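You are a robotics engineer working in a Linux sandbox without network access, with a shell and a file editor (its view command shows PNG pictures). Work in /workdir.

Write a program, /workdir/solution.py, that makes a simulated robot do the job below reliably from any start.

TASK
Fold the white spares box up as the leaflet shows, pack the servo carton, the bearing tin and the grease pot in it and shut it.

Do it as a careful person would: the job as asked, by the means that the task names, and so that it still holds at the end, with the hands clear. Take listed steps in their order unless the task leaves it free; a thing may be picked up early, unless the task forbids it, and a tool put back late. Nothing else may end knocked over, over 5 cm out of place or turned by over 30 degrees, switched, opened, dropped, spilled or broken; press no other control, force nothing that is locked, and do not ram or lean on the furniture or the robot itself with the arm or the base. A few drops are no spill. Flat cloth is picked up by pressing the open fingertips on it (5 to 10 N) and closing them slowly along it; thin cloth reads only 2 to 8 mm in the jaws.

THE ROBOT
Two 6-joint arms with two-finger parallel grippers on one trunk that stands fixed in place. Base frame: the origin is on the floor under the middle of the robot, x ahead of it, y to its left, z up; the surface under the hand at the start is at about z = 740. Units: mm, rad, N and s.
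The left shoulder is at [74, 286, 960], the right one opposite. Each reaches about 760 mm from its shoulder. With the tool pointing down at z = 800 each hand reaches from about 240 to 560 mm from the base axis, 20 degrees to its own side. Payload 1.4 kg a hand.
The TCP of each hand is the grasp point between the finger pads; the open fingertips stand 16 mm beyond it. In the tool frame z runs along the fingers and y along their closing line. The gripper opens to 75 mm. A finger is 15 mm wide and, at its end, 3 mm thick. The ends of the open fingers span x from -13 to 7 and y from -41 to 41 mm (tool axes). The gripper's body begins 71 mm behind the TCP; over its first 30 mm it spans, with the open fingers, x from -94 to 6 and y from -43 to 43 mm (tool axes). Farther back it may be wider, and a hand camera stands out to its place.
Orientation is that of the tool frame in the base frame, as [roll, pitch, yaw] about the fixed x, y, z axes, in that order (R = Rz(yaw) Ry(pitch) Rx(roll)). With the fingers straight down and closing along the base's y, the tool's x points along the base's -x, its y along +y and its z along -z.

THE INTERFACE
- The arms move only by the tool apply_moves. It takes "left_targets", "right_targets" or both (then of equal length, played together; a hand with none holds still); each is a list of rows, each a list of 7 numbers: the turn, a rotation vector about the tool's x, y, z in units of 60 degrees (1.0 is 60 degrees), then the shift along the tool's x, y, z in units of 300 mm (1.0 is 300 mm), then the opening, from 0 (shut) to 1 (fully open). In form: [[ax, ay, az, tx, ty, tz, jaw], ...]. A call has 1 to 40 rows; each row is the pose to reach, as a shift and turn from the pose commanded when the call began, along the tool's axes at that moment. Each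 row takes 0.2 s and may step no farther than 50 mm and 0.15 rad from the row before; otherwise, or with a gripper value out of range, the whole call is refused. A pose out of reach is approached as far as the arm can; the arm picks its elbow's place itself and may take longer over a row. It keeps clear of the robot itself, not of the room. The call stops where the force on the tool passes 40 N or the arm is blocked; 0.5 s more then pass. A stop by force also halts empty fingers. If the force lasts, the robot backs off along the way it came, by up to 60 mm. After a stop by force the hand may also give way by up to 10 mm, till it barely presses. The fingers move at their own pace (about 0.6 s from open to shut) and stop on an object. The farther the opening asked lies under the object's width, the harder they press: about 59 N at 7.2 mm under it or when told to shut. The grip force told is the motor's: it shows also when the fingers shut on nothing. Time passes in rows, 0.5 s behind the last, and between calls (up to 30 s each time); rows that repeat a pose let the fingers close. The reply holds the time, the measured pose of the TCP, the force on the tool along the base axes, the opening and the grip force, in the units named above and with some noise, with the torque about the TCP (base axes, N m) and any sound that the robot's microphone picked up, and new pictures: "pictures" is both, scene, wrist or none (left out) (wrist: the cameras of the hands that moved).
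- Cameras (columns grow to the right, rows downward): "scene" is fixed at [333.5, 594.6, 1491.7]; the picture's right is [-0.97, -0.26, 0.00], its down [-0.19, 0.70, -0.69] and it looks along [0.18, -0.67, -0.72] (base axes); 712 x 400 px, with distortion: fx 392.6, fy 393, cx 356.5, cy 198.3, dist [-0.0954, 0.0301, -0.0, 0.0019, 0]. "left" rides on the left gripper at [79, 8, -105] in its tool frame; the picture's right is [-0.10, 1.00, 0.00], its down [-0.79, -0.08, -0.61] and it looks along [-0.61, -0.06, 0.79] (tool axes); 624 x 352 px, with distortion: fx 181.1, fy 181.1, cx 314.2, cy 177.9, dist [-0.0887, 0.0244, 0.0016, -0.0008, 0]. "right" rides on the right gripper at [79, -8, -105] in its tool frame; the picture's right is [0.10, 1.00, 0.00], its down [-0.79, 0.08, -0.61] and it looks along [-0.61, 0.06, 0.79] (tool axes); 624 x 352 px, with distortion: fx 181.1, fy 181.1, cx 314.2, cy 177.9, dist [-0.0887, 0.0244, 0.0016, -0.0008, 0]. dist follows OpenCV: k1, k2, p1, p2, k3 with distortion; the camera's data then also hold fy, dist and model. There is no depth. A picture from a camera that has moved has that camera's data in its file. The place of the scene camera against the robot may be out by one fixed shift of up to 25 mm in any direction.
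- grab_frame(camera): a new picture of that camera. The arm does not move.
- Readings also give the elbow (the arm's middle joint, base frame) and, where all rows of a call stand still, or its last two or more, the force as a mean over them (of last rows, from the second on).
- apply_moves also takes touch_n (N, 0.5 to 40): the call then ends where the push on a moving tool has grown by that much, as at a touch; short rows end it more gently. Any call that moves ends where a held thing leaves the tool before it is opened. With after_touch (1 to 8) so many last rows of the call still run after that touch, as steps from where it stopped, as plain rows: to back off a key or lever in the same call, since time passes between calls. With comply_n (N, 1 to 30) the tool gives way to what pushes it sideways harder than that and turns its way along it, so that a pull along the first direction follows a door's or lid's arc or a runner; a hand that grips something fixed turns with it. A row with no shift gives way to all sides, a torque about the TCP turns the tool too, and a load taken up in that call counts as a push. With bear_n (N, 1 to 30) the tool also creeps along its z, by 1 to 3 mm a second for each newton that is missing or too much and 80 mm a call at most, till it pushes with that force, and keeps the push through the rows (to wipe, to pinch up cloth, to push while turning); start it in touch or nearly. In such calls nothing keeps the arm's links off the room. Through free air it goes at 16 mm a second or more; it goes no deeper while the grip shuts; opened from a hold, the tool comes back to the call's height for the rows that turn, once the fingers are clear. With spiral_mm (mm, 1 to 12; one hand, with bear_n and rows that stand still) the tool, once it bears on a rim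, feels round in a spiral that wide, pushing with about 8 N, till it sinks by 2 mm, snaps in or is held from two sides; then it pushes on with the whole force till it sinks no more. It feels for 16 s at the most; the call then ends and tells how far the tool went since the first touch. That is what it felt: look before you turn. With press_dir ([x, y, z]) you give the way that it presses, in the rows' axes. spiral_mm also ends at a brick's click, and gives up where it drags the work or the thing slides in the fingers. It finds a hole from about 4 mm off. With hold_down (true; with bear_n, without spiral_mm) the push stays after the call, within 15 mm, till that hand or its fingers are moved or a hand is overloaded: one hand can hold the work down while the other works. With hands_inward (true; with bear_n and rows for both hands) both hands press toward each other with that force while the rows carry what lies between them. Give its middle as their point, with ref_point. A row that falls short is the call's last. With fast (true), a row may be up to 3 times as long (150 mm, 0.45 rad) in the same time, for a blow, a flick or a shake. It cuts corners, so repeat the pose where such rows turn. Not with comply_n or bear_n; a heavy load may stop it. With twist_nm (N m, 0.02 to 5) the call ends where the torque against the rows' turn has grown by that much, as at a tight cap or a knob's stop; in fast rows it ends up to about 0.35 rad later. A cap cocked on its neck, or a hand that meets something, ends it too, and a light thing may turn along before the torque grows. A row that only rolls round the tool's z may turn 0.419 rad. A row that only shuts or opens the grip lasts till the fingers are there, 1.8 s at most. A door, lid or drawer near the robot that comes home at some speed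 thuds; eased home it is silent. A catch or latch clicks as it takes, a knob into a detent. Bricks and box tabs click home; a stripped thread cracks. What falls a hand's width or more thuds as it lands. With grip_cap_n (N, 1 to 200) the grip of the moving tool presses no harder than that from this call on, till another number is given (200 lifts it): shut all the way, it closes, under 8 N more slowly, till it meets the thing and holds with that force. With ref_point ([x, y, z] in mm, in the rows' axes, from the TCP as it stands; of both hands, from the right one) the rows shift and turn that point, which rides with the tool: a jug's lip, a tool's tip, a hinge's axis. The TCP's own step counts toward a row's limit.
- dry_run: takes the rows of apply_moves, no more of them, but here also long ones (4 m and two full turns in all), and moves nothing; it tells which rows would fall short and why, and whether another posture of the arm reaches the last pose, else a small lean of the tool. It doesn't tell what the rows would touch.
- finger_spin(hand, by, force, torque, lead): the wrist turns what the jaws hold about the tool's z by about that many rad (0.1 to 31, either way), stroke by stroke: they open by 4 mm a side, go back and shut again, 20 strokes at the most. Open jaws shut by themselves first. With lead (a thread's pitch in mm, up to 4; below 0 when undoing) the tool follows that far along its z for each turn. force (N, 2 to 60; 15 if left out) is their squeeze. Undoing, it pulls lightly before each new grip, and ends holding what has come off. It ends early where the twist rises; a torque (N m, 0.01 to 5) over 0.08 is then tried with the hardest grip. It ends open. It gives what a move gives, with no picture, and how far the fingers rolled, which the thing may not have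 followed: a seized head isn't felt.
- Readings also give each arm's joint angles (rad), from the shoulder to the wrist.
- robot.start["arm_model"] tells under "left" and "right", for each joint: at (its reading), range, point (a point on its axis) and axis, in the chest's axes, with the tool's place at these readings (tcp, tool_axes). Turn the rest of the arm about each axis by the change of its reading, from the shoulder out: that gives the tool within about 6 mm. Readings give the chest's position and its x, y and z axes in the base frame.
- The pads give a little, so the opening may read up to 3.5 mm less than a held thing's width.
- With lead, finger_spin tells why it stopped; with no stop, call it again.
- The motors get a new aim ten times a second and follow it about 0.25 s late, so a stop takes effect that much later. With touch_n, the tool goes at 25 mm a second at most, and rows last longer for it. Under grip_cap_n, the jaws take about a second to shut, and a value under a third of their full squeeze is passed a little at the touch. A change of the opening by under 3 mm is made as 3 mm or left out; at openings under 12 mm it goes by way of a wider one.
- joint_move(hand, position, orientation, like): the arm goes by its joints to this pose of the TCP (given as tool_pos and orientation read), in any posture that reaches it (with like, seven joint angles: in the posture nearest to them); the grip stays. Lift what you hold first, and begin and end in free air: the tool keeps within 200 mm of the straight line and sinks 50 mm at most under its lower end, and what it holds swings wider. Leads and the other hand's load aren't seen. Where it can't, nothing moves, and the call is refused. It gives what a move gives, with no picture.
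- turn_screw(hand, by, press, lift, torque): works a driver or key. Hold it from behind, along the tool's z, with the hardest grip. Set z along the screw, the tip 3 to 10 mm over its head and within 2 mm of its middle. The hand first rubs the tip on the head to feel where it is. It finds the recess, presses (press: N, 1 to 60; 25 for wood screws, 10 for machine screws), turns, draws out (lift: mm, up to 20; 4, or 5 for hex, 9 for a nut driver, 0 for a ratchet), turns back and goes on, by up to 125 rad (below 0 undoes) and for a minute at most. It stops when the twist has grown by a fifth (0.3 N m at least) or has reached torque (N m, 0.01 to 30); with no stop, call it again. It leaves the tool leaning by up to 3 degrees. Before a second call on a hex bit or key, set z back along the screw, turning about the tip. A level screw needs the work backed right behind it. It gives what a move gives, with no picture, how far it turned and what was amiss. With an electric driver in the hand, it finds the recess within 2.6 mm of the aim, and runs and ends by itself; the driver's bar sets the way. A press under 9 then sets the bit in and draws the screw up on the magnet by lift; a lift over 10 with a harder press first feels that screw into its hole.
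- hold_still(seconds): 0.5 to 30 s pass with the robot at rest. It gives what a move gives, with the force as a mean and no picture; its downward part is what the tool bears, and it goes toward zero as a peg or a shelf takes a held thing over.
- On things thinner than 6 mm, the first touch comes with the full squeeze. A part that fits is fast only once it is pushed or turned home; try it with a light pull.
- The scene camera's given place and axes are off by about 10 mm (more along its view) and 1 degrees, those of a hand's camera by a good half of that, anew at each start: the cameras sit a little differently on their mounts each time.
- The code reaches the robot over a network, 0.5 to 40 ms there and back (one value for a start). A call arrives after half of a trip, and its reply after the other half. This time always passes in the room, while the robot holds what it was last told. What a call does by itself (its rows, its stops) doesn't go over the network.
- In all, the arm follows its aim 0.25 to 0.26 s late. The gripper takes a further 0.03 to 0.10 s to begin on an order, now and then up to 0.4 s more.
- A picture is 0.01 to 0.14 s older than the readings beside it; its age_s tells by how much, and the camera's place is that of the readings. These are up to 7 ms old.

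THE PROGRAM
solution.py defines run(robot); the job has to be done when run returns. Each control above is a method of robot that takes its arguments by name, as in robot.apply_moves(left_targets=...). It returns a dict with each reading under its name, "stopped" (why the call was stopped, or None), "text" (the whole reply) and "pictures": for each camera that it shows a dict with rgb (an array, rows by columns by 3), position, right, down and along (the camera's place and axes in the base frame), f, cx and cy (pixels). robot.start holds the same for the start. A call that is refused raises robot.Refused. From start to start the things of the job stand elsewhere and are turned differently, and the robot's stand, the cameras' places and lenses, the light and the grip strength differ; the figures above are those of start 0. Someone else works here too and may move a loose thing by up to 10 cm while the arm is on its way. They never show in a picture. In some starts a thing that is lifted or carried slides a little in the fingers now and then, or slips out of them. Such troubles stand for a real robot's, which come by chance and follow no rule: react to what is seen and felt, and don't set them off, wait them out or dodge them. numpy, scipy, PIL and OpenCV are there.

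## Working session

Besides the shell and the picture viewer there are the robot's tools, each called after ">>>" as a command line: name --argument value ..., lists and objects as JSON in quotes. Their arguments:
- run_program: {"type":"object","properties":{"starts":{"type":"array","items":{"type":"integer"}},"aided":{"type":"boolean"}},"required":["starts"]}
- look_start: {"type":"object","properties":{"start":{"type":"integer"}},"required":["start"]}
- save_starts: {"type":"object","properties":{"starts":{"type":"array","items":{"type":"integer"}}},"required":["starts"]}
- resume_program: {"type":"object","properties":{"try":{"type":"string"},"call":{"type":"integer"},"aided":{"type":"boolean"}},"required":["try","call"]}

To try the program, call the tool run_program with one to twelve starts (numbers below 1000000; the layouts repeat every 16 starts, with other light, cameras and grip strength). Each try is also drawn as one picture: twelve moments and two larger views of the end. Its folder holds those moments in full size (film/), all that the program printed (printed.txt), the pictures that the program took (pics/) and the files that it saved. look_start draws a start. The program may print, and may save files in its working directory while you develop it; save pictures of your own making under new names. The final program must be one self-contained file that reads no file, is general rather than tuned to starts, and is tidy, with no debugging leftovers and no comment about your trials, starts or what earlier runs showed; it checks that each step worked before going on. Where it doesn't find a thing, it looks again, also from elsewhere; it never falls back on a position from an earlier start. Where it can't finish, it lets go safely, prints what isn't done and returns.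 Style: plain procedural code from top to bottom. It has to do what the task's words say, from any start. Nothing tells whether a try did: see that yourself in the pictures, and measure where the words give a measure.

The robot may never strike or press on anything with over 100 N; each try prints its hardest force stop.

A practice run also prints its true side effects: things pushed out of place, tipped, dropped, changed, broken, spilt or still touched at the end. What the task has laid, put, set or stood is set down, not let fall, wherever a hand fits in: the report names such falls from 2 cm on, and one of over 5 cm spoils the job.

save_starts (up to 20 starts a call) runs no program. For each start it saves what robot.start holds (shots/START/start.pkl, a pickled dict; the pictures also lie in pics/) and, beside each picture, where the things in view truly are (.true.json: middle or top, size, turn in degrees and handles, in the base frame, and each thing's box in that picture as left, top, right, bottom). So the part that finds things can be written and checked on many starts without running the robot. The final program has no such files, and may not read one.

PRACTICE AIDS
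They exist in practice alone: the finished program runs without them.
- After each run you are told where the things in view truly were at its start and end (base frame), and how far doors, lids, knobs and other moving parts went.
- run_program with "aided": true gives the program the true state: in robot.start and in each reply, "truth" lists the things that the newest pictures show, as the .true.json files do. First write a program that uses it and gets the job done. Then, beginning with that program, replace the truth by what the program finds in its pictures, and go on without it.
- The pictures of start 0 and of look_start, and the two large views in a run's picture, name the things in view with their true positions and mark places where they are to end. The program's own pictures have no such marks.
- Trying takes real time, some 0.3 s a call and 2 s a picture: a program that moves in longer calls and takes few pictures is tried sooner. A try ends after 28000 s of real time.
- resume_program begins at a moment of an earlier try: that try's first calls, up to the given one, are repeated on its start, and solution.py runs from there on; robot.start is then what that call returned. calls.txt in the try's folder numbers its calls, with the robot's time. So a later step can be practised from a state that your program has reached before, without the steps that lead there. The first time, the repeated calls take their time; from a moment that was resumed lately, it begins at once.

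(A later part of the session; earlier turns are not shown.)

```bash
cd /workdir; cat src/a_core.py src/c_poses.py
```

```text
"""Fold the spares box, pack the three parts and shut it.

Lengths are in mm.  The box frame has its origin on the table under the middle
of the floor panel, y toward the lid and z up.  A hand's pose is the middle of
its fingertips and the tool's axes.
"""
import re

import cv2
import numpy as np
from scipy.ndimage import gaussian_filter1d
from scipy.optimize import least_squares
from scipy.spatial.transform import Rotation

HANDS = ("left", "right")
SIDE = {"left": 1, "right": -1}
TABLE = 740.0
CARD = 3.0
TIP = 16.0
JAW = 75.0
DOWN = np.diag([-1.0, 1.0, -1.0])
UP = np.array([0.0, 0.0, 1.0])
JOINTS = [0, 1, 3, 4, 5, 6]
DEADBAND = np.array([5.0, 12.0, 10.0, 7.0, 6.0, 9.0]) / 1000
STIFFNESS = np.array([76.0, 76.0, 76.0, 10.7, 10.7, 10.0]) * 1000
FLEX = 0.07
MOST_LEAD = 88.0
CELL = 4.0
TABLE_XS, TABLE_YS = np.arange(-260, 1000, CELL), np.arange(-700, 900, CELL)

# Per part: length, width, and the heights between which it has its colour.
PARTS = {"grease pot": (39, 39, 14, 20), "bearing tin": (48, 48, 13, 19), "servo carton": (56, 42, 0, 21)}

# What the program knows: the robot, the arms' state and the filter's estimate.
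S = {}


class Trouble(Exception):
    """A step did not work."""


# ---------------------------------------------------------------- geometry

def vec(*values):
    return np.array(values, float)


def rot(turn):
    return cv2.Rodrigues(np.asarray(turn, float))[0]


def rotvec(matrix):
    return Rotation.from_matrix(matrix).as_rotvec()


def about(axis, degrees):
    return rot(np.eye(3)["xyz".index(axis)] * np.radians(degrees))


def way2(degrees):
    return vec(np.cos(np.radians(degrees)), np.sin(np.radians(degrees)))


def wrap(angle):
    return (angle + np.pi) % (2 * np.pi) - np.pi


def unit(v):
    return v / (np.linalg.norm(v, axis=-1, keepdims=True) + 1e-12)


def blank_panels():
    """The die-cut blank: name -> (parent, point on the crease, outward way, outline)."""
    def strip(half0, y0, half1, y1):
        return [(-half0, y0), (half0, y0), (half1, y1), (-half1, y1)]

    panels = {
        "floor": (None, None, None, strip(91.5, -74.1, 91.5, 74.1)),
        "front": ("floor", (0, -74.1), (0, -1), strip(90.7, -74.1, 90.7, -125)),
        "top": ("front", (0, -125), (0, -1), strip(88.4, -125, 88.4, -132)),
        "inner": ("top", (0, -132), (0, -1), strip(88.2, -132, 85.3, -180.5)),
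        "back": ("floor", (0, 74.1), (0, 1), strip(90.5, 74.1, 90.5, 125.1)),
        "lid": ("back", (0, 125.1), (0, 1), strip(87.2, 125.1, 87.2, 262.6)),
        "flap": ("lid", (0, 262.6), (0, 1), strip(81.3, 262.6, 70, 306)),
    }
    for s, tag in ((-1, "-"), (1, "+")):
        wall = [(91.5, -70.7), (142, -70.7), (142, 70.7), (91.5, 70.7)]
        ear = [(93.6, 70.7), (140, 70.7), (140, 111.5), (131, 129.7), (93.6, 129.7)]
        wing = [(87.2, 131), (100, 136.5), (113.5, 152), (128.5, 179.5), (128.5, 240), (87.2, 257)]
        tab = [(32, -180.5), (67, -180.5), (66, -184), (33, -184)]
        panels["side" + tag] = ("floor", (91.5 * s, 0), (s, 0), [(x * s, y) for x, y in wall])
        for e, end in ((-1, "front"), (1, "back")):
            panels[end + " ear" + tag] = ("side" + tag, (117 * s, 70.7 * e), (0, e),
                                          [(x * s, y * e) for x, y in ear])
        panels["wing" + tag] = ("lid", (87.2 * s, 194), (s, 0), [(x * s, y) for x, y in wing])
        panels["tab" + tag] = ("inner", None, None, [(x * s, y) for x, y in tab])
    for name, (parent, point, way, outline) in panels.items():
        outline = np.array(outline, float)
        if cv2.contourArea(outline.astype(np.float32), oriented=True) < 0:
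            outline = outline[::-1]
        panels[name] = (parent, point, way, outline)
    return panels


PANELS = blank_panels()
CREASES = [name for name in PANELS if PANELS[name][1] is not None]

# Places in the filter's state.  An arm has joint offsets, joint sag, its camera's mount and a fresh error per picture.
ARM = {"left": 0, "right": 18}
SCENE, BOX, FOLD = 36, 42, 48
SHAKE = {"left": FOLD + len(CREASES), "right": FOLD + len(CREASES) + 6}
STATES = SHAKE["right"] + 6
PLACE = [BOX, BOX + 1, BOX + 5]


def box_frame(x=None):
    x = S["x"] if x is None else x
    return x[BOX:BOX + 3] + UP * TABLE, rot([x[BOX + 3], x[BOX + 4], 0]) @ rot(UP * x[BOX + 5])


def fold(name):
    return float(np.degrees(S["x"][FOLD + CREASES.index(name)]))


def panel_frames(x):
    """Per panel (origin, axes) that take the flat blank's coordinates to the base frame."""
    origin, axes = box_frame(x)
    frames = {"floor": (origin + axes[:, 2] * CARD / 2, axes)}
    for name, (parent, point, way, _) in PANELS.items():
        if parent is not None:
            origin, axes = frames[parent]
            if point is not None:
                turn = rot(np.cross(vec(*way, 0), UP) * x[FOLD + CREASES.index(name)])
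                pivot = vec(*point, 0)
                origin, axes = origin + axes @ (pivot - turn @ pivot), axes @ turn
            frames[name] = (origin, axes)
    return frames


# -------------------------------------------------------------- kinematics

def forward(hand, q):
    """Fingertip place, tool axes, and each joint's axis and point."""
    model = S["model"][hand]
    turn, shift, axes, points = np.eye(3), np.zeros(3), [], []
    for axis, point, angle in zip(model["axes"], model["points"], q - model["at"]):
        axes.append(turn @ axis)
        points.append(turn @ point + shift)
        step = rot(axis * angle)
        shift = shift + turn @ (point - step @ point)
        turn = turn @ step
    return turn @ model["tip"] + shift, turn @ model["tool"], np.array(axes), np.array(points)


def inverse(hand, tip, tool, q):
    """Joint angles for a pose, and by how much (mm) they miss it within the joints' range."""
    low, high = S["model"][hand]["range"].T
    for _ in range(40):
        now, axes_now, axes, points = forward(hand, q)
        error = np.r_[tip - now, 150 * rotvec(tool @ axes_now.T)]
        if np.abs(error).max() < 0.02:
            break
        jac = np.vstack([np.cross(axes, now - points).T, 150 * axes.T])
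        step = np.linalg.solve(jac.T @ jac + 10 * np.eye(6), jac.T @ error)
        q = np.clip(q + step * min(1.0, 0.3 / np.abs(step).max()), low, high)
    return q, float(np.linalg.norm(error))


def sag_levers(hand, q):
    """How the hand's weight loads each joint, in dm about its usual lever."""
    tip, tool, axes, points = forward(hand, q)
    levers = np.cross(axes, tip + tool @ vec(-40, 0, -110) - points)[:, 2]
    return (levers - vec(0, -400, -280, 0, 0, 0)) / 100


def true_joints(hand, q, x=None):
    x = S["x"] if x is None else x
    k = ARM[hand]
    return q + x[k:k + 6] + x[k + 6:k + 12] * sag_levers(hand, q)


def motor_joints(hand, tip, tool, q):
    """The readings at which the hand truly has this pose, and how far (mm) it falls short."""
    miss = 0.0
    for _ in range(2):
        off_tip, off_tool = forward(hand, true_joints(hand, q))[:2]
        read_tip, read_tool = forward(hand, q)[:2]
        q, miss = inverse(hand, tip + read_tip - off_tip, read_tool @ off_tool.T @ tool, q)
    off = true_joints(hand, q) - q
    for _ in range(2):
        now, axes_now, axes, points = forward(hand, q + off)
        jac = np.vstack([np.cross(axes, now - points).T, 150 * axes.T])
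        error = np.r_[tip - now, 150 * rotvec(tool @ axes_now.T)]
        if miss < 1:
            q = q + np.linalg.solve(jac.T @ jac + 10 * np.eye(6), jac.T @ error)
    return q, miss


def read_pose(hand, reply):
    tool = Rotation.from_euler("xyz", reply[hand + "_orientation"]).as_matrix()
    return np.array(reply[hand + "_tool_pos"]) + tool[:, 2] * TIP, tool


def read_joints(hand, reply=None):
    reply = reply or S["reply"]
    rough = np.array(reply[hand + "_joint angles"])[JOINTS]
    fine, miss = inverse(hand, *read_pose(hand, reply), rough)
    return fine if miss < 1 and np.abs(fine - rough).max() < 0.02 else rough


def wrench(load):
    """A force, or a force and a moment (N mm), as six numbers."""
    return np.r_[load, np.zeros(6 - len(load))]


def wind_up(hand, q, load):
    """How far the motors' aims must lie ahead for the fingertips to exert a load."""
    tip, _, axes, points = forward(hand, q)
    return np.hstack([np.cross(axes, tip - points), axes]) @ wrench(load) / STIFFNESS


def hand_pose(hand):
    """Where the hand truly is."""
    q = read_joints(hand)
    return forward(hand, true_joints(hand, q) - FLEX * wind_up(hand, q, S["push"][hand]))[:2]


def aimed_pose(hand):
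    """Where the hand was last sent."""
    return (*forward(hand, true_joints(hand, S["aim"][hand]))[:2], S["jaw"][hand], wrench(S["push"][hand]))


def begin(robot):
    start = robot.start
    S.update(robot=robot, reply=start, model={}, aim={}, sent={}, jaw={}, drift={}, push={}, mount={}, white={},
             parts={}, adrift=set(), clicks=0, presses=0)
    for hand in HANDS:
        model, chest = start["arm_model"][hand], np.array(start["chest position"])
        tool = Rotation.from_matrix(np.array(model["tool_axes"]).T).as_matrix()
        S["model"][hand] = {
            "at": np.array(model["at"])[JOINTS], "axes": unit(np.array(model["axis"])[JOINTS]),
            "points": np.array(model["point"])[JOINTS] + chest, "tool": tool,
            "tip": np.array(model["tcp"]) + chest + tool[:, 2] * TIP,
            "range": np.array(model["range"])[JOINTS] + vec(0.09, -0.09)}
        S["aim"][hand] = read_joints(hand)
        S["sent"][hand] = read_pose(hand, start)
        S["jaw"][hand] = start[hand + "_opening"]
        S["drift"][hand] = np.zeros(6)
        S["push"][hand] = np.zeros(3)
    arm = [0.03, 0.04, 0.04, 0.06, 0.04, 0.03, 1e-5, 0.006, 0.006, 0.01, 0.01, 0.005, 6, 4, 7, 0.01, 0.01, 0.01]
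    spread = arm + arm + [20] * 3 + [0.02] * 3 + [40, 40, 0.2, 0.001, 0.001, 3] + [0.004] * len(CREASES) + [1] * 12
    S["x"], S["cov"] = np.zeros(STATES), np.diag(np.square(spread))


# ------------------------------------------------------------------ motion
# A pose is (fingertips' middle, tool axes, jaw opening, force that the tips exert).

def tool_axes(heading, lean=(0, 0)):
    """Fingers down, the hand's bulk toward heading (degrees), the tips swung toward lean (degrees)."""
    return rot(np.cross(-UP, np.radians(vec(*lean, 0)))) @ about("z", heading) @ DOWN


def home_joints(hand, tip):
    """A posture from which the usual solution for a pose is found."""
    out = tip - S["model"][hand]["points"][0]
    return vec(np.arctan2(out[1], out[0]) * S["model"][hand]["axes"][0][2], 0.8, 1.3, 0.9, 1.57, 0)


def reachable(hand, pose):
    """The pose, leaned outward as little as the arm needs to get there."""
    tip, tool = pose[:2]
    out = unit((tip - S["model"][hand]["points"][0]) * vec(1, 1, 0))
    for lean in range(0, 66, 2):
        leaned = rot(np.cross(-UP, out) * np.radians(lean)) @ tool
        q, miss = motor_joints(hand, tip, leaned, home_joints(hand, tip))
        if miss < 1 and q[2] > 0.58 and q[3] < S["model"][hand]["range"][3, 1] - 0.04:
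            return (tip, leaned, *pose[2:])
    raise Trouble("the %s hand does not reach %s" % (hand, np.round(tip)))


def joints_for(hand, pose, q):
    q, miss = motor_joints(hand, pose[0], pose[1], q)
    if miss > 3:
        raise Trouble("the %s hand does not reach %s" % (hand, np.round(pose[0])))
    return q


def toward(start, goal):
    """The pose, or as much of the way to it as one row may go."""
    shift, turn = goal[0] - start[0], rotvec(start[1].T @ goal[1])
    share = 1 / max(1.0, np.linalg.norm(shift) / 47, np.linalg.norm(turn) / 0.145)
    return start[0] + share * shift, start[1] @ rot(share * turn)


def row(sent, pose, jaw):
    (tip0, tool0), (tip, tool) = sent, pose
    shift = tool0.T @ (tip - tool[:, 2] * TIP - tip0 + tool0[:, 2] * TIP) / 300
    turn = rotvec(tool0.T @ tool) / (np.pi / 3)
    return [float(v) for v in (*turn, *shift, np.clip(jaw / JAW, 0, 1))]


def resync(hand):
    """After a move fell short: make the commanded pose a known one again."""
    tip, tool = read_pose(hand, S["reply"])
    try:
        S["reply"] = S["robot"].joint_move(
            hand=hand, position=[float(v) for v in tip - tool[:, 2] * TIP],
            orientation=[float(v) for v in Rotation.from_matrix(tool).as_euler("xyz")])
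        S["adrift"].discard(hand)
    except S["robot"].Refused:
        S["adrift"].add(hand)
    S["sent"][hand], S["aim"][hand] = (tip, tool), read_joints(hand)
    S["drift"][hand], S["push"][hand] = np.zeros(6), np.zeros(3)


def play(tracks, slips=3, **options):
    """Run rows of (joints, jaw, force), leading the soft and sticky joints by what they need."""
    steps = {}
    for hand, track in tracks.items():
        before, pose, drift, steps[hand] = S["aim"][hand], S["sent"][hand], S["drift"][hand], []
        for q, jaw, force in track:
            drift = np.clip(drift + (q - before) / (0.25 * DEADBAND), -1, 1)
            lead = drift * DEADBAND + (1 + FLEX) * wind_up(hand, q, force)
            before, pose = q, toward(pose, forward(hand, q + lead))
            steps[hand].append((pose, jaw, q, drift, force))
    for first in range(0, max(map(len, steps.values())), 40):
        batch = {hand: steps[hand][first:first + 40] for hand in steps}
        rows = {hand + "_targets": [row(S["sent"][hand], pose, jaw) for pose, jaw, *_ in batch[hand]]
                for hand in steps}
        reply = S["reply"] = S["robot"].apply_moves(**rows, **options)
        for hand in steps:
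            S["sent"][hand], S["jaw"][hand], S["aim"][hand], S["drift"][hand], S["push"][hand] = batch[hand][-1]
        S["clicks"] += str(reply.get("heard")).count("click")
        note("move", reply)  #D
        short = [str(value) for key, value in reply.items() if "out of reach" in key]
        if reply["stopped"] or short:
            held = {hand: (S["aim"][hand], S["jaw"][hand], S["push"][hand]) for hand in HANDS}
            for hand in HANDS if reply["stopped"] else steps:
                resync(hand)
            slipped = re.search(r"row (\d+).*left the tool", reply["stopped"] or "")
            if not slipped or not slips:
                raise Trouble("a move ended early: %s" % (reply["stopped"] or short[0]))
            return play(resumed(tracks, first + int(slipped[1]) - 1, held), slips - 1)


def resumed(tracks, index, held):
    """Tracks that go on from a row after a stop has made both arms go slack."""
    count = max(map(len, tracks.values()))
    index, rest = min(index, count - 1), {}
    for hand in HANDS:
        track = tracks.get(hand, [held[hand]] * count)[index:]
        (q, jaw, force), start = track[0], S["aim"][hand]
        rest[hand] = [(start + f * (q - start), jaw, f * force) for f in np.linspace(0, 1, 9)[1:-1]] + track
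    return rest


def move(paths, step=30.0, rest=0, **options):
    """Take each hand in straight lines through its poses, at most step mm to a row and slowly onto the table."""
    now = {hand: aimed_pose(hand) for hand in paths}
    tracks = {hand: [(S["aim"][hand],)] for hand in paths}
    for i in range(max(map(len, paths.values()))):
        goal = {hand: path[min(i, len(path) - 1)] for hand, path in paths.items()}
        goal = {hand: (*reachable(hand, pose)[:3], wrench(pose[3])) for hand, pose in goal.items()}
        turns = {hand: rotvec(now[hand][1].T @ goal[hand][1]) for hand in paths}
        shares, rows = np.linspace(0, 1, 41), np.full(40, 1e-3)
        for hand in paths:
            shift, turn = np.linalg.norm(goal[hand][0] - now[hand][0]), np.linalg.norm(turns[hand])
            change = goal[hand][3] - now[hand][3]
            push = np.linalg.norm(change[:3]) + np.linalg.norm(change[3:]) / 200
            count = max(shift / step, shift / 40 + turn / 1.5 + push / 3.5, turn / 0.11 + push / 3.5, turn * 60 / step)
            heights = np.linspace(*(pose[0][2] - TABLE + 6 * pose[3][2] for pose in (now[hand], goal[hand])), 41)
            rows = np.maximum(rows, np.maximum(count / 40, -np.diff(np.clip(heights, -7, 15)) / 4))
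        rows = np.r_[0, np.cumsum(rows)]
        for hand in paths:
            for f in np.interp(np.linspace(0, rows[-1], int(np.ceil(rows[-1] - 1e-6)) + 1)[1:], rows, shares):
                tip, jaw, force = (now[hand][k] + f * (goal[hand][k] - now[hand][k]) for k in (0, 2, 3))
                q = joints_for(hand, (tip, now[hand][1] @ rot(f * turns[hand])), tracks[hand][-1][0])
                lead = np.linalg.norm(forward(hand, q + wind_up(hand, q, force))[0] - forward(hand, q)[0])
                tracks[hand].append((q, jaw, force * MOST_LEAD / max(lead, MOST_LEAD)))
        now = goal
    play({hand: track[1:] + track[-1:] * rest for hand, track in tracks.items()}, **options)


def travel(paths):
    """Take each hand through its poses in free air, by its joints."""
    tracks = {}
    for hand, path in paths.items():
        q, jaw, tracks[hand] = S["aim"][hand], S["jaw"][hand], []
        for pose in path:
            goal = joints_for(hand, reachable(hand, pose), home_joints(hand, pose[0]))
            shares = np.linspace(0, 1, 41)
            way = [forward(hand, q + f * (goal - q))[:2] for f in shares]
            rows = np.cumsum([0] + [max(np.linalg.norm(b[0] - a[0]) / 38, np.linalg.norm(rotvec(a[1].T @ b[1])) / 0.115)
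                                    + 1e-6 for a, b in zip(way, way[1:])])
            for f in np.interp(np.linspace(0, rows[-1], int(np.ceil(rows[-1])) + 1)[1:], rows, shares):
                tracks[hand].append((q + f * (goal - q), jaw + f * (pose[2] - jaw), np.zeros(3)))
            q, jaw = goal, pose[2]
    count = max(map(len, tracks.values()))
    play({hand: track + track[-1:] * (count - len(track)) for hand, track in tracks.items()})
    for hand in S["adrift"] & set(paths):
        resync(hand)


# ---------------------------------------------------------- poses about the box
# These are given in the box frame with x away from the robot while the box lies flat.  Where
# the lid points to the right, everything is mirrored and the hands change roles.

def plan_frame(place=None):
    x, y, yaw = S["x"][PLACE] if place is None else place
    return vec(x, y, TABLE), rot(UP * yaw) @ np.diag([S["mirror"], 1, 1])


def placed(tip, tool, jaw, force=(0, 0, 0), frame=None):
    origin, axes = frame or plan_frame()
    return origin + axes @ tip, axes @ tool * vec(1, S["mirror"], 1), jaw, axes @ vec(*force)


def at(x, y, z, heading, lean=(0, 0), jaw=0.0, force=(0, 0, 0), pad=0, frame=None):
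    """A hand's pose; with pad (1 or -1) the place is that of one finger."""
    tool = tool_axes(heading, lean)
    return placed(vec(x, y, z) - tool[:, 1] * pad * jaw / 2, tool, jaw, force, frame)


def fingers(hand, pad=0):
    """Where a hand's fingertips are in the box frame; with pad, one of them."""
    (tip, tool), (origin, axes) = hand_pose(hand), plan_frame()
    return (tip + tool[:, 1] * pad * S["mirror"] * opening(hand) / 2 - origin) @ axes


def opening(hand):
    return S["reply"][hand + "_opening"]


def panel(name, side):
    """The name of the far (1) or near (-1) one of a pair of panels."""
    return name + ("+" if side * S["mirror"] > 0 else "-")


def table_place(x, y, degrees):
    """A place for the box, mirrored if need be."""
    return vec(x, y * S["mirror"], np.radians(90 + (degrees - 90) * S["mirror"]))


def way_to(goal, start=None):
    change = goal - (S["x"][PLACE] if start is None else start)
    return vec(*change[:2], wrap(change[2]))


def lies_at(goal, shift, degrees):
    change = way_to(goal)
    return np.hypot(*change[:2]) < shift and abs(change[2]) < np.radians(degrees)


def bearing(hand, point):
    """The direction (degrees) and distance of a point from an arm's foot."""
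    out = point[:2] - S["model"][hand]["points"][0, :2]
    return np.degrees(np.arctan2(out[1], out[0])), np.linalg.norm(out)


def over(hand, x, y, z, turn=0.0, lean=(0, 0), jaw=JAW):
    """A pose over a point of the table that comes easily to the arm."""
    return vec(x, y, TABLE + z), tool_axes(bearing(hand, vec(x, y))[0] + turn, lean), jaw, np.zeros(3)


def raised(pose, height, jaw=None):
    """The pose at another height over the table, with no force."""
    return vec(*pose[0][:2], TABLE + height), pose[1], pose[2] if jaw is None else jaw, np.zeros(3)


def park(*hands):
    travel({hand: [over(hand, 330, 340 * SIDE[hand], 170)] for hand in hands})


def standing_by(hand):
    """A pose close by, but out of the other hand's way."""
    tip, *rest = viewpoint(hand)
    return (tip + vec(0, 80 * SIDE[hand], 0), *rest)


def come_over(hand, pose):
    """Bring a hand to a pose while the other makes room."""
    travel({other: [pose if other == hand else standing_by(other)] for other in HANDS})


def lift_off(*hands, height=85):
    """Stop pushing and go straight up."""
    move({hand: [(*aimed_pose(hand)[:3], np.zeros(3)), raised(aimed_pose(hand), height)] for hand in hands})


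def let_go(hand, height=85):
    move({hand: [(*aimed_pose(hand)[:2], 30, np.zeros(3))]}, rest=2, grip_cap_n=200)
    lift_off(hand, height=height)


def withdraw():
    """Whatever the hands were doing: slacken, open them a little and take them up."""
    for hand in sorted(HANDS, key=lambda hand: -hand_pose(hand)[0][2]):
        tip, tool = hand_pose(hand)
        loose = (tip, tool, min(opening(hand) + 14, JAW), np.zeros(3))
        for aside in (0, 50, 100):
            try:
                move({hand: [(*hand_pose(hand), *loose[2:])]}, rest=2, grip_cap_n=200)
                move({hand: [raised((tip + vec(0, aside * SIDE[hand], 0), *loose[1:]), max(tip[2] - TABLE + 45, 125))]})
                break
            except (Trouble, S["robot"].Refused):
                resync(hand)


def attempt(aim, step, *arguments):
    """Run a step; if it goes wrong, take the hands away.  Tells whether it ran through."""
    try:
        step(*arguments)
        return True
    except (Trouble, S["robot"].Refused) as trouble:
        print("While trying to %s: %s" % (aim, trouble))
        mishap(trouble)  #D
        withdraw()
        loosen_box(15, 5)
        return False


def hold(hand, x, y, heading, lean):
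    """Press a flat panel to the table with closed fingers."""
    pose = at(x, y, CARD + 1, heading, lean, 0, (0, 0, -16))
    come_over(hand, raised(pose, 85))
    move({hand: [raised(pose, -3), pose]})


def braced(hand, other, pose):
    """Move one hand while the other, which holds the box down, takes up half of its push."""
    tip, tool, jaw, force = aimed_pose(other)
    move({hand: [pose], other: [(tip, tool, jaw, force[:3] * UP - pose[3] * vec(0.5, 0.5, 0))]}, step=8, rest=1)


def steer(hand, poses, within=4.0, tries=3):
    """Follow poses against a load, adding the force that each miss shows to be lacking."""
    extra = np.zeros(3)
    for tip, tool, jaw, force in poses:
        for _ in range(tries):
            move({hand: [(tip, tool, jaw, force + extra)]}, step=8, rest=1)
            miss = tip - hand_pose(hand)[0]
            now, _, axes, points = forward(hand, S["aim"][hand])
            levers = np.cross(axes, now - points)
            tsay("  miss %s F%s j%.0f" % (ints(miss @ plan_frame()[1]), ints((force + extra) @ plan_frame()[1]), opening(hand)))  #D
            extra = extra + 0.8 * np.linalg.solve(levers.T @ (levers / STIFFNESS[:, None]), miss)
            extra *= min(1.0, 5 / (np.linalg.norm(extra) + 1e-9))
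            if np.linalg.norm(miss) < within:
                break


# ------------------------------------------------------- looking and checking

def viewpoint(hand, higher=0):
    """The pose from which a hand looks at the box in the present stage of the job."""
    lid_hand, front_hand = {
        "body": ((-35, 150, 125, 0, (0, -12)), (-35, -150, 130, 0, (0, 12))),
        "lid": ((20, 230, 120, 0, (0, -12)), (10, -110, 125, 0, (0, 12))),
        "open": ((-40, 330, 200, 0, (0, -15)), (20, -110, 135, 0, (0, 12))),
        "turned": ((-170, -10, 170, 75, (12, 0)), (170, -30, 170, 90, (-12, 0)))}[S["stage"]]
    pose = at(*(lid_hand if hand == S["hands"][0] else front_hand), JAW)
    return raised(pose, pose[0][2] - TABLE + higher)


def matched(found):
    return found[2] > max(100, 0.42 * found[3])


def observe():
    """Take both hands back and find how the box lies and is folded; look from farther off if it is not there."""
    loosen_box(3, 1.5)
    for higher in (0, 90, 40):
        if not attempt("look at the box", travel, {hand: [viewpoint(hand, higher)] for hand in HANDS}):
            continue
        shots = [snap(camera) for camera in HANDS + ("scene",) * (higher > 0)]
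        found = fit(shots)
        if not matched(found):
            loosen_box(60, 20)
            found = max([fit(shots, find_box(shot, range(-45, 46, 5))) for shot in shots], key=lambda found: found[2])
        found = judge(found)  #D
        if matched(found):
            S["x"], S["cov"] = found[:2]
            return
        for name in CREASES:
            expect(name, fold(name), 10 * (fold(name) > 10 or "ear" not in name))
    raise Trouble("the box was not found again")


def persist(aim, done, step, *arguments, tries=5):
    """Repeat a step until the pictures show that its aim is reached."""
    if not aim.startswith(S.get("skip", "")): return  #D
    if S.get("skip") and not aim.startswith("slide the box o"): S["stage"] = S["stage0"]  #D
    S["tag"], S["skip"] = aim, ""  #D
    for _ in range(tries):
        if done():
            return checkpoint(aim)  #D
            return
        attempt(aim, step, *arguments)
        observe()
    if not done():
        raise Trouble("could not " + aim)
    checkpoint(aim)  #D
```

```bash
cd /workdir; cat src/e_fold.py
```

```text
# -------------------------------------------------------------- folding the body

def nip(hand, crease, way, length, heading, lean):
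    """Raise a flat panel a little: one finger presses behind its crease, the other grips its cut edge and tips it up."""
    way, axes = vec(*way, 0), plan_frame()[1]
    spin = np.cross(axes @ way, UP)

    def pose(inner, tilt, width, jaw, z=CARD, down=0.0, lift=0.0):
        c, s = way2(tilt)
        tip, tool, _, _ = at(*(vec(*crease, z + s * width / 2) + way * (inner + c * width / 2)), heading, lean)
        return tip, rot(spin * np.radians(tilt)) @ tool, jaw, np.r_[-UP * down, spin * c * width / 2 * (down + 2 * lift)]

    inner = length + 8 - JAW
    come_over(hand, raised(pose(inner, -2, JAW, JAW), 75))
    move({hand: [pose(inner, -2, JAW, JAW, 12), pose(inner, -2, JAW, JAW), pose(inner, -2.3, JAW, JAW, CARD, 16, -6)]})
    move({hand: [pose(inner, -2.3, JAW - 8, 0, CARD, 16, -6)]}, rest=4, grip_cap_n=6)
    move({hand: [pose(inner, -2.3, JAW - 8, 0, CARD, 25, -6)]})
    move({hand: [pose(inner, -2.3, JAW - 8, 0, CARD, 25, -6)]}, rest=1, grip_cap_n=15)
    width = opening(hand)
    inner = min((fingers(hand, pad) - vec(*crease, 0)) @ way for pad in (-1, 1))
    tsay("  shut w%.1f in%.1f F%s" % (width, inner, ints(S["reply"][hand + "_force"] @ axes)))  #D
    if width > length:
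        edges = [length * way2(degrees) + vec(width - length, -CARD) for degrees in (15, 30, 44)]
        move({hand: [pose(inner, np.degrees(np.arctan2(up, out)), np.hypot(up, out), 0, CARD, 25, 5) for out, up in edges]}, step=6)
        tsay("  up w%.1f" % opening(hand))  #D
    move({hand: [(*aimed_pose(hand)[:2], JAW, np.zeros(3))]}, grip_cap_n=200)
    lift_off(hand, height=75)


def bend_over(hand, other, name, crease, way, length, heading, lean, moment, end, seconds=0):
    """Get under a panel's raised edge and bend it to an angle from which it springs back to about upright."""
    way, lever, angle = vec(*way, 0), length - 15, fold(name)
    edge, below = length * way2(angle) - vec(0, 3)

    def pose(out, z, inward=0.0, up=0.0):
        return at(*(vec(*crease, z) + way * out), heading, lean, 0, UP * up - way * inward)

    def finger():
        place = fingers(hand) - vec(*crease, 0)
        return place @ way, place[2]

    def spot(degrees):
        c, s = way2(degrees)
        if degrees < 90:
            return off + length * c, max(length * s - np.interp(degrees, (72, 90), (below, 15)), 3)
        return off + lever * c, lever * s + 1.5 - 1.5 * c

    def push(degrees, effort):
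        c, s = way2(degrees)
        reach, along = np.interp(degrees, (75, 95), (length, lever)), np.interp(degrees, (35, 70), (2.5, 0.7))
        return effort / reach * vec(s, c) + along * vec(c, -s)

    travel({hand: [pose(max(edge, 0) + 13, 75)]})
    move({hand: [pose(max(edge, 0) + 13, 3), pose(edge, 3, 2.5)]}, step=10, rest=1)
    expect(name, angle, 30)
    off = np.clip(finger()[0] - edge, -3, 7)
    tsay("  touch %s off %.1f" % (ints(finger()), off))  #D
    effort, aim, lift = 0.45 * moment, angle, 0.0
    for _ in range(20):
        aim = min(max(angle + 18, aim), end)
        braced(hand, other, pose(*spot(aim), *push((angle + aim) / 2, effort) + vec(0, lift)))
        out, z = finger() - vec(off, 0)
        angle = np.degrees(max(np.arccos(np.clip(out / length, -1, 1)) * (out > 0), np.arctan2(z - 1.5, out) % (2 * np.pi)))
        expect(name, max(fold(name), 0.65 * (min(angle, end) - 12)), 0)
        tsay("  aim %.0f m%.0f l%.1f got %.0f %s" % (aim, effort, lift, angle, ints([out, z])))  #D
        if angle > end - 6 or np.hypot(out, z) > length + 4:
            break
        if 30 < angle < 70:
            below = np.clip(length * way2(angle)[1] - z, 9, 16)
        effort = np.clip(effort + 1.6 * (aim - angle - 4), 0.3 * moment, 1.5 * moment)
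        lift = np.clip(lift + 0.2 * (spot(aim)[1] - z), -3, 4) if angle < 60 else lift / 2
    if seconds:
        S["robot"].hold_still(seconds=seconds)
    braced(hand, other, pose(*spot(min(angle, end))))
    move({hand: [pose(*spot(a)) for a in (130, 90) if a < angle]
          + [pose(spot(min(angle, 60))[0] + 8, spot(min(angle, 90))[1]), pose(edge + 8 if angle < 90 else off + 28, 80)]}, step=10)
    travel({hand: [standing_by(hand)]})
    lift_off(other)


def fold_side(side):
    hand, other = S["hands"][::side]
    name, crease, way = panel("side", side), (91.5 * side, min(52 * side, 0)), (side, 0)
    if fold(name) < 13:
        expect(name, 17, 15)
        nip(hand, crease, way, 50.5, -90 * side, (0, -10 if side > 0 else 15))
    else:
        hold(other, -55 * side, crease[1] - 15 * side, -70, (14 * side, 22 * side))
        bend_over(hand, other, name, crease, way, 50.5, -90 if side > 0 else 82, (-8 * side, -12 * side), 215, 148, 3)
        for ear in ("front ear", "back ear"):
            expect(panel(ear, side), -6, 8)


def fold_ear(hand, side, end):
    """Start an ear with a twist between the fingers, which spares its wall, and push it round."""
    name, wall = panel("back ear" if end > 0 else "front ear", side), panel("side", side)
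    hinge, angle = 91.5 + 42 / np.tan(np.radians(fold(wall))), fold(name)
    first = -85 if side < 0 and end < 0 else -90 * end
    pad = side * np.sign(tool_axes(first)[0, 1])

    def pose(degrees, force=0.0, jaw=36, lever=47, z=33, pad=pad):
        c, s = way2(degrees)
        return at((hinge - lever * s) * side, (70.7 + lever * c) * end, z, first + side * end * np.clip(1.25 * degrees, 0, 65),
                  (0, -8 * end), jaw, (-force * side * c, -force * end * s, 0), pad)

    expect(name, 75, 35)
    expect(wall, fold(wall), 7)
    if angle < 40:
        travel({hand: [pose(angle, 0, 54, 38, 85, 0)]})
        move({hand: [pose(angle, 0, 54, 38, pad=0)]})
        move({hand: [pose(angle, 0, 9, 38, pad=0)] * 3 + [pose(a, 0, 9, 38, pad=0) for a in np.linspace(angle, 52, 4)]}, step=12, rest=1)
        tsay("  twisted")  #D
        move({hand: [pose(56, 1.2, 9, 40), pose(62, 1.2, 22, 43), pose(68, 1.2)]}, step=6)
    else:
        travel({hand: [pose(angle - 20, z=85)]})
        move({hand: [pose(angle - 20), pose(68, 1.2)]}, step=15)
    angle, effort = 68, 1.2
    for _ in range(10):
        aim = min(angle + 24, 130)
        move({hand: [pose(aim, effort)]}, step=10, rest=1)
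        x, y, _ = fingers(hand, pad)
        angle = np.degrees(np.arctan2(hinge - x * side, y * end - 70.7)) % 360
        tsay("    aim %.0f got %.0f effort %.1f" % (aim, angle, effort))  #D
        if angle > 125:
            break
        effort = np.clip(effort + 0.064 * (aim - angle), 0, 3)
    move({hand: [pose(120), pose(95), pose(65), pose(65, z=85)]})


def ear_angles(end):
    return [fold(panel("back ear" if end > 0 else "front ear", side)) for side in (-1, 1)]


def fold_ears(end):
    hand, other = S["hands"][::end]
    hold(other, -12, -45 * end, 0, (0, 28 * end))
    for side, angle in zip((-1, 1), ear_angles(end)):
        if angle < 62:
            fold_ear(hand, side, end)
    travel({hand: [standing_by(hand)]})
    lift_off(other)


def front_chain(front, top, inner, length):
    """Where (y, z) a point of the inner wall lies for these folds."""
    return vec(-74.1, 1.5) + vec(-1, 1) * (50.9 * way2(front) + 7 * way2(front + top) + length * way2(front + top + inner))


def curl():
    return fold("top") + fold("inner")


def front_edge():
    return front_chain(fold("front"), fold("top"), fold("inner"), 48.5)


def lift_front_edge():
    expect("top", 5, 4)
    expect("inner", 15, 15)
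    nip(S["hands"][1], (-25, -125), (0, -1), 55.5, 0, (0, 0))


def raise_front():
    """Get under the free edge of the front, and swing the front wall up against the ears."""
    other, hand = S["hands"]
    y, z = front_edge()
    if z < 13:
        return lift_front_edge()

    def lifted(degrees):
        (c, s), lean = way2(degrees), np.interp(degrees, (20, 65), (28, 14))
        y, z = vec(-74.1 - 104 * c, 104 * s) + 18 * way2(lean - 90) - 2 * way2(lean)
        return at(-6, y, max(z, 3), 0, (0, lean), 0, (0, 3.7, 2 * c))

    hold(other, -14, 25, 0, (0, -25))
    for name, degrees, spread in (("front", 43, 25), ("top", 10, 7), ("inner", fold("inner"), 12)):
        expect(name, degrees, spread)
    first = np.degrees(np.arctan2(z, -74.1 - y))
    travel({hand: [at(-6, y - 30, max(z + 20, 70), 0, (0, 28))]})
    move({hand: [at(-6, y - 22, max(z - 22, 3), 0, (0, 28)), at(-6, y + 2, max(z - 22, 3), 0, (0, 28), 0, (0, 1, 0))]}, step=12)
    steer(hand, [lifted(a) for a in (22, 35, 50, 65, 82, 97) if a > first], 7, 2)
    move({hand: [at(-6, y, z, 0, (0, 14)) for y, z in ((-80, 88), (-125, 85), (-135, 125))]}, step=15)
    lift_off(other)
    for side in (-1, 1):
        for name in (panel("side", side), panel("front ear", side)):
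            expect(name, fold(name), 6)


def crease_top():
    """Push the front wall to its stop and bear on the inner wall close to the top, so that the upper crease gives."""
    other, hand = S["hands"]

    def pose(wall, top, inner, press=0.0, off=0):
        slope = wall + top + inner
        y, z = front_chain(wall, top, inner, 17) - (3 + off) * way2(90 - slope)
        force = press * (way2(90 - slope) + 0.2 * way2(180 - slope))
        return at(-6, y, z, 0, (0, np.interp(slope, (80, 140), (38, 20))), 0, (0, *force))

    wall, top, inner, effort = fold("front"), fold("top"), fold("inner"), 4.0
    hold(other, -14, 40, 0, (0, -28))
    travel({hand: [raised(pose(wall, top, inner, 0, 22), 125)]})
    move({hand: [pose(wall, top, inner, 0, 22), pose(wall, top, inner, 1.5)]}, step=12, rest=1)
    tsay("  touch %s" % ints(fingers(hand)))  #D
    for name, degrees, spread in (("front", 50, 15), ("top", 35, 8), ("inner", inner, 15)):
        expect(name, degrees, spread)
    stations = [(a, top + 6, inner + 8) for a in (50, 65, 80, 92) if a > wall + 5]
    for folds in stations + [(93, a, inner + 14) for a in (28, 42, 56, 70) if a > top + 10]:
        for _ in range(4):
            goal = pose(*folds, effort)
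            braced(hand, other, goal)
            lag = (goal[0] - hand_pose(hand)[0]) @ unit(goal[3])
            tsay("  %s F%.1f lag %.0f at %s" % (ints(folds), effort, lag, ints(fingers(hand))))  #D
            effort = np.clip(effort + 0.17 * lag, 2, 15)
            if lag < 4:
                break
    braced(hand, other, pose(93, 50, inner + 5, 2))
    move({hand: [pose(75, 36, inner), pose(50, 35, inner, 0, 14), raised(pose(50, 35, inner, 0, 25), 125)]}, step=15)
    lift_off(other)


def rolled():
    return fold("front") > 78 and curl() > 160


def roll_front():
    """Bend the inner wall over the ears and down, and squeeze it to the front wall so that its tabs find their slots."""
    other, hand = S["hands"]
    wall, bend = fold("front"), curl()

    def pose(wall, bend, forward, down, lean, jaw=None, off=0):
        y, z = front_chain(wall, 0.55 * bend, 0.45 * bend, 36) - (1.5 + off) * way2(90 - wall - bend)
        jaw = min(JAW, (y + 77) / way2(lean)[0]) if jaw is None else jaw
        return at(-6, y, z, 0, (0, lean), jaw, (0, forward, -down), 1)

    def pinch(z, jaw, down):
        return at(-6, -76 + max(jaw, 6) / 2, z, 0, (0, 0), jaw, (0, 0, -down))

    hold(other, -14, 25, 0, (0, -25))
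    first = pose(wall, bend, 0, 0, 25, 0, 15)
    travel({hand: [raised(first, 130)]})
    move({hand: [first]})
    for name, spread in (("front", 12), ("top", 8), ("inner", 25)):
        expect(name, fold(name) + spread / 2, spread)
    steer(hand, [pose(62, bend + 3, 0.7, 0.5, 22, 0), pose(76, bend + 9, 1, 1.5, 20, 45), pose(83, max(bend + 18, 80), 0, 3, 20, 72)], 4, 2)
    steer(hand, [pose(81, 94, -1.5, 4.3, 20, 75), pose(81, 107, -2, 5.3, 20, 72)], 3.5)
    steer(hand, [pose(84, 122, -2, 6, 15, 56), pose(87, 137, -2, 4.5, 10, 42), pose(89, 150, -1, 2.5, 5)], 4, 1)
    if fingers(hand, 1)[2] > 32:
        raise Trouble("the inner wall did not go down")
    for z, jaw, down in ((15, 21, 2), (10, 15, 1), (9, 9.5, 0), (9, 9.5, 20), (9, 13, 10), (9, 25, 0)):
        move({hand: [pinch(z, jaw, down)]}, step=6, rest=2)
        tsay("  %s j%.1f g%.0f" % (ints(fingers(hand)), opening(hand), S["reply"][hand + "_grip_force"]))  #D
    lift_off(hand, other, height=75)
    press_tabs()
    for name, degrees in (("front", 90), ("top", 80), ("inner", 99)):
        expect(name, degrees, 0)
    for side in (-1, 1):
        expect(panel("side", side), 89, 3)
        expect(panel("front ear", side), 90, 1)


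def press_tabs():
    """Press on the rolled wall till its tabs click home."""
    hand = S["hands"][1]
    travel({hand: [at(-6, -71, 72, 0)]})
    for down in (5, 16, 25):
        move({hand: [at(-6, -71, 56, 0, (0, 0), 0, (0, 0, -down))]}, step=6, rest=2)
        tsay("  %s" % ints(fingers(hand)))  #D
    S["presses"] += 1
    lift_off(hand)


def pinch_front(x, down=0.0, lean=0):
    """Take the rolled front wall between the fingers."""
    hand = S["hands"][1]
    travel({hand: [at(x, -70.6, 85, 0, (lean, 0), 45)]})
    move({hand: [at(x, -70.6, 22, 0, (lean, 0), 45)]})
    move({hand: [at(x, -70.6, 22, 0, (lean, 0), 5)]}, rest=4)
    if not 5.5 < opening(hand) < 16:
        raise Trouble("the fingers did not get the front wall")
    if down:
        move({hand: [at(x, -70.6, 21, 0, (lean, 0), 5, (0, 0, -down))]})


def press_ears():
    """Bend the back ears right round to their walls, so that they stay clear of the back crease."""
    hand, other = S["hands"]
    pinch_front(0, 10, 20)
    for side, angle in zip((-1, 1), ear_angles(1)):
        def pose(degrees, force=0.0, z=30):
            c, s = way2(degrees)
            return at((91.5 - 43 * s) * side, 70.7 + 43 * c, z, -90, (6 * side, -39), 0, (-force * side * c, -force * s, 0))

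        if angle < 90:
            expect(panel("back ear", side), 95, 15)
            travel({hand: [pose(angle - 35, z=85)]})
            move({hand: [pose(angle - 35), pose(70, 0.3), pose(100, 1), pose(125, 1.6), pose(150, 2.2), pose(168, 3.5)]}, step=10, rest=20)
            tsay("  pressed %s" % ints(fingers(hand)))  #D
            move({hand: [pose(150), pose(120), pose(95), pose(70), pose(65, z=85)]}, step=15)
    travel({hand: [standing_by(hand)]})
    let_go(other)


def slide_box(goal, x):
    """Slide and turn the box by its front wall."""
    hand, start, change = S["hands"][1], S["x"][PLACE], way_to(goal)
    pinch_front(x)
    loosen_box(12, 5)
    move({hand: [at(x, -70.6, 23, 0, (0, 0), 5, frame=plan_frame(start + f * change)) for f in np.linspace(0, 1, 5)]}, step=15, rest=1)
    S["x"][PLACE] = start + change
    let_go(hand)
```

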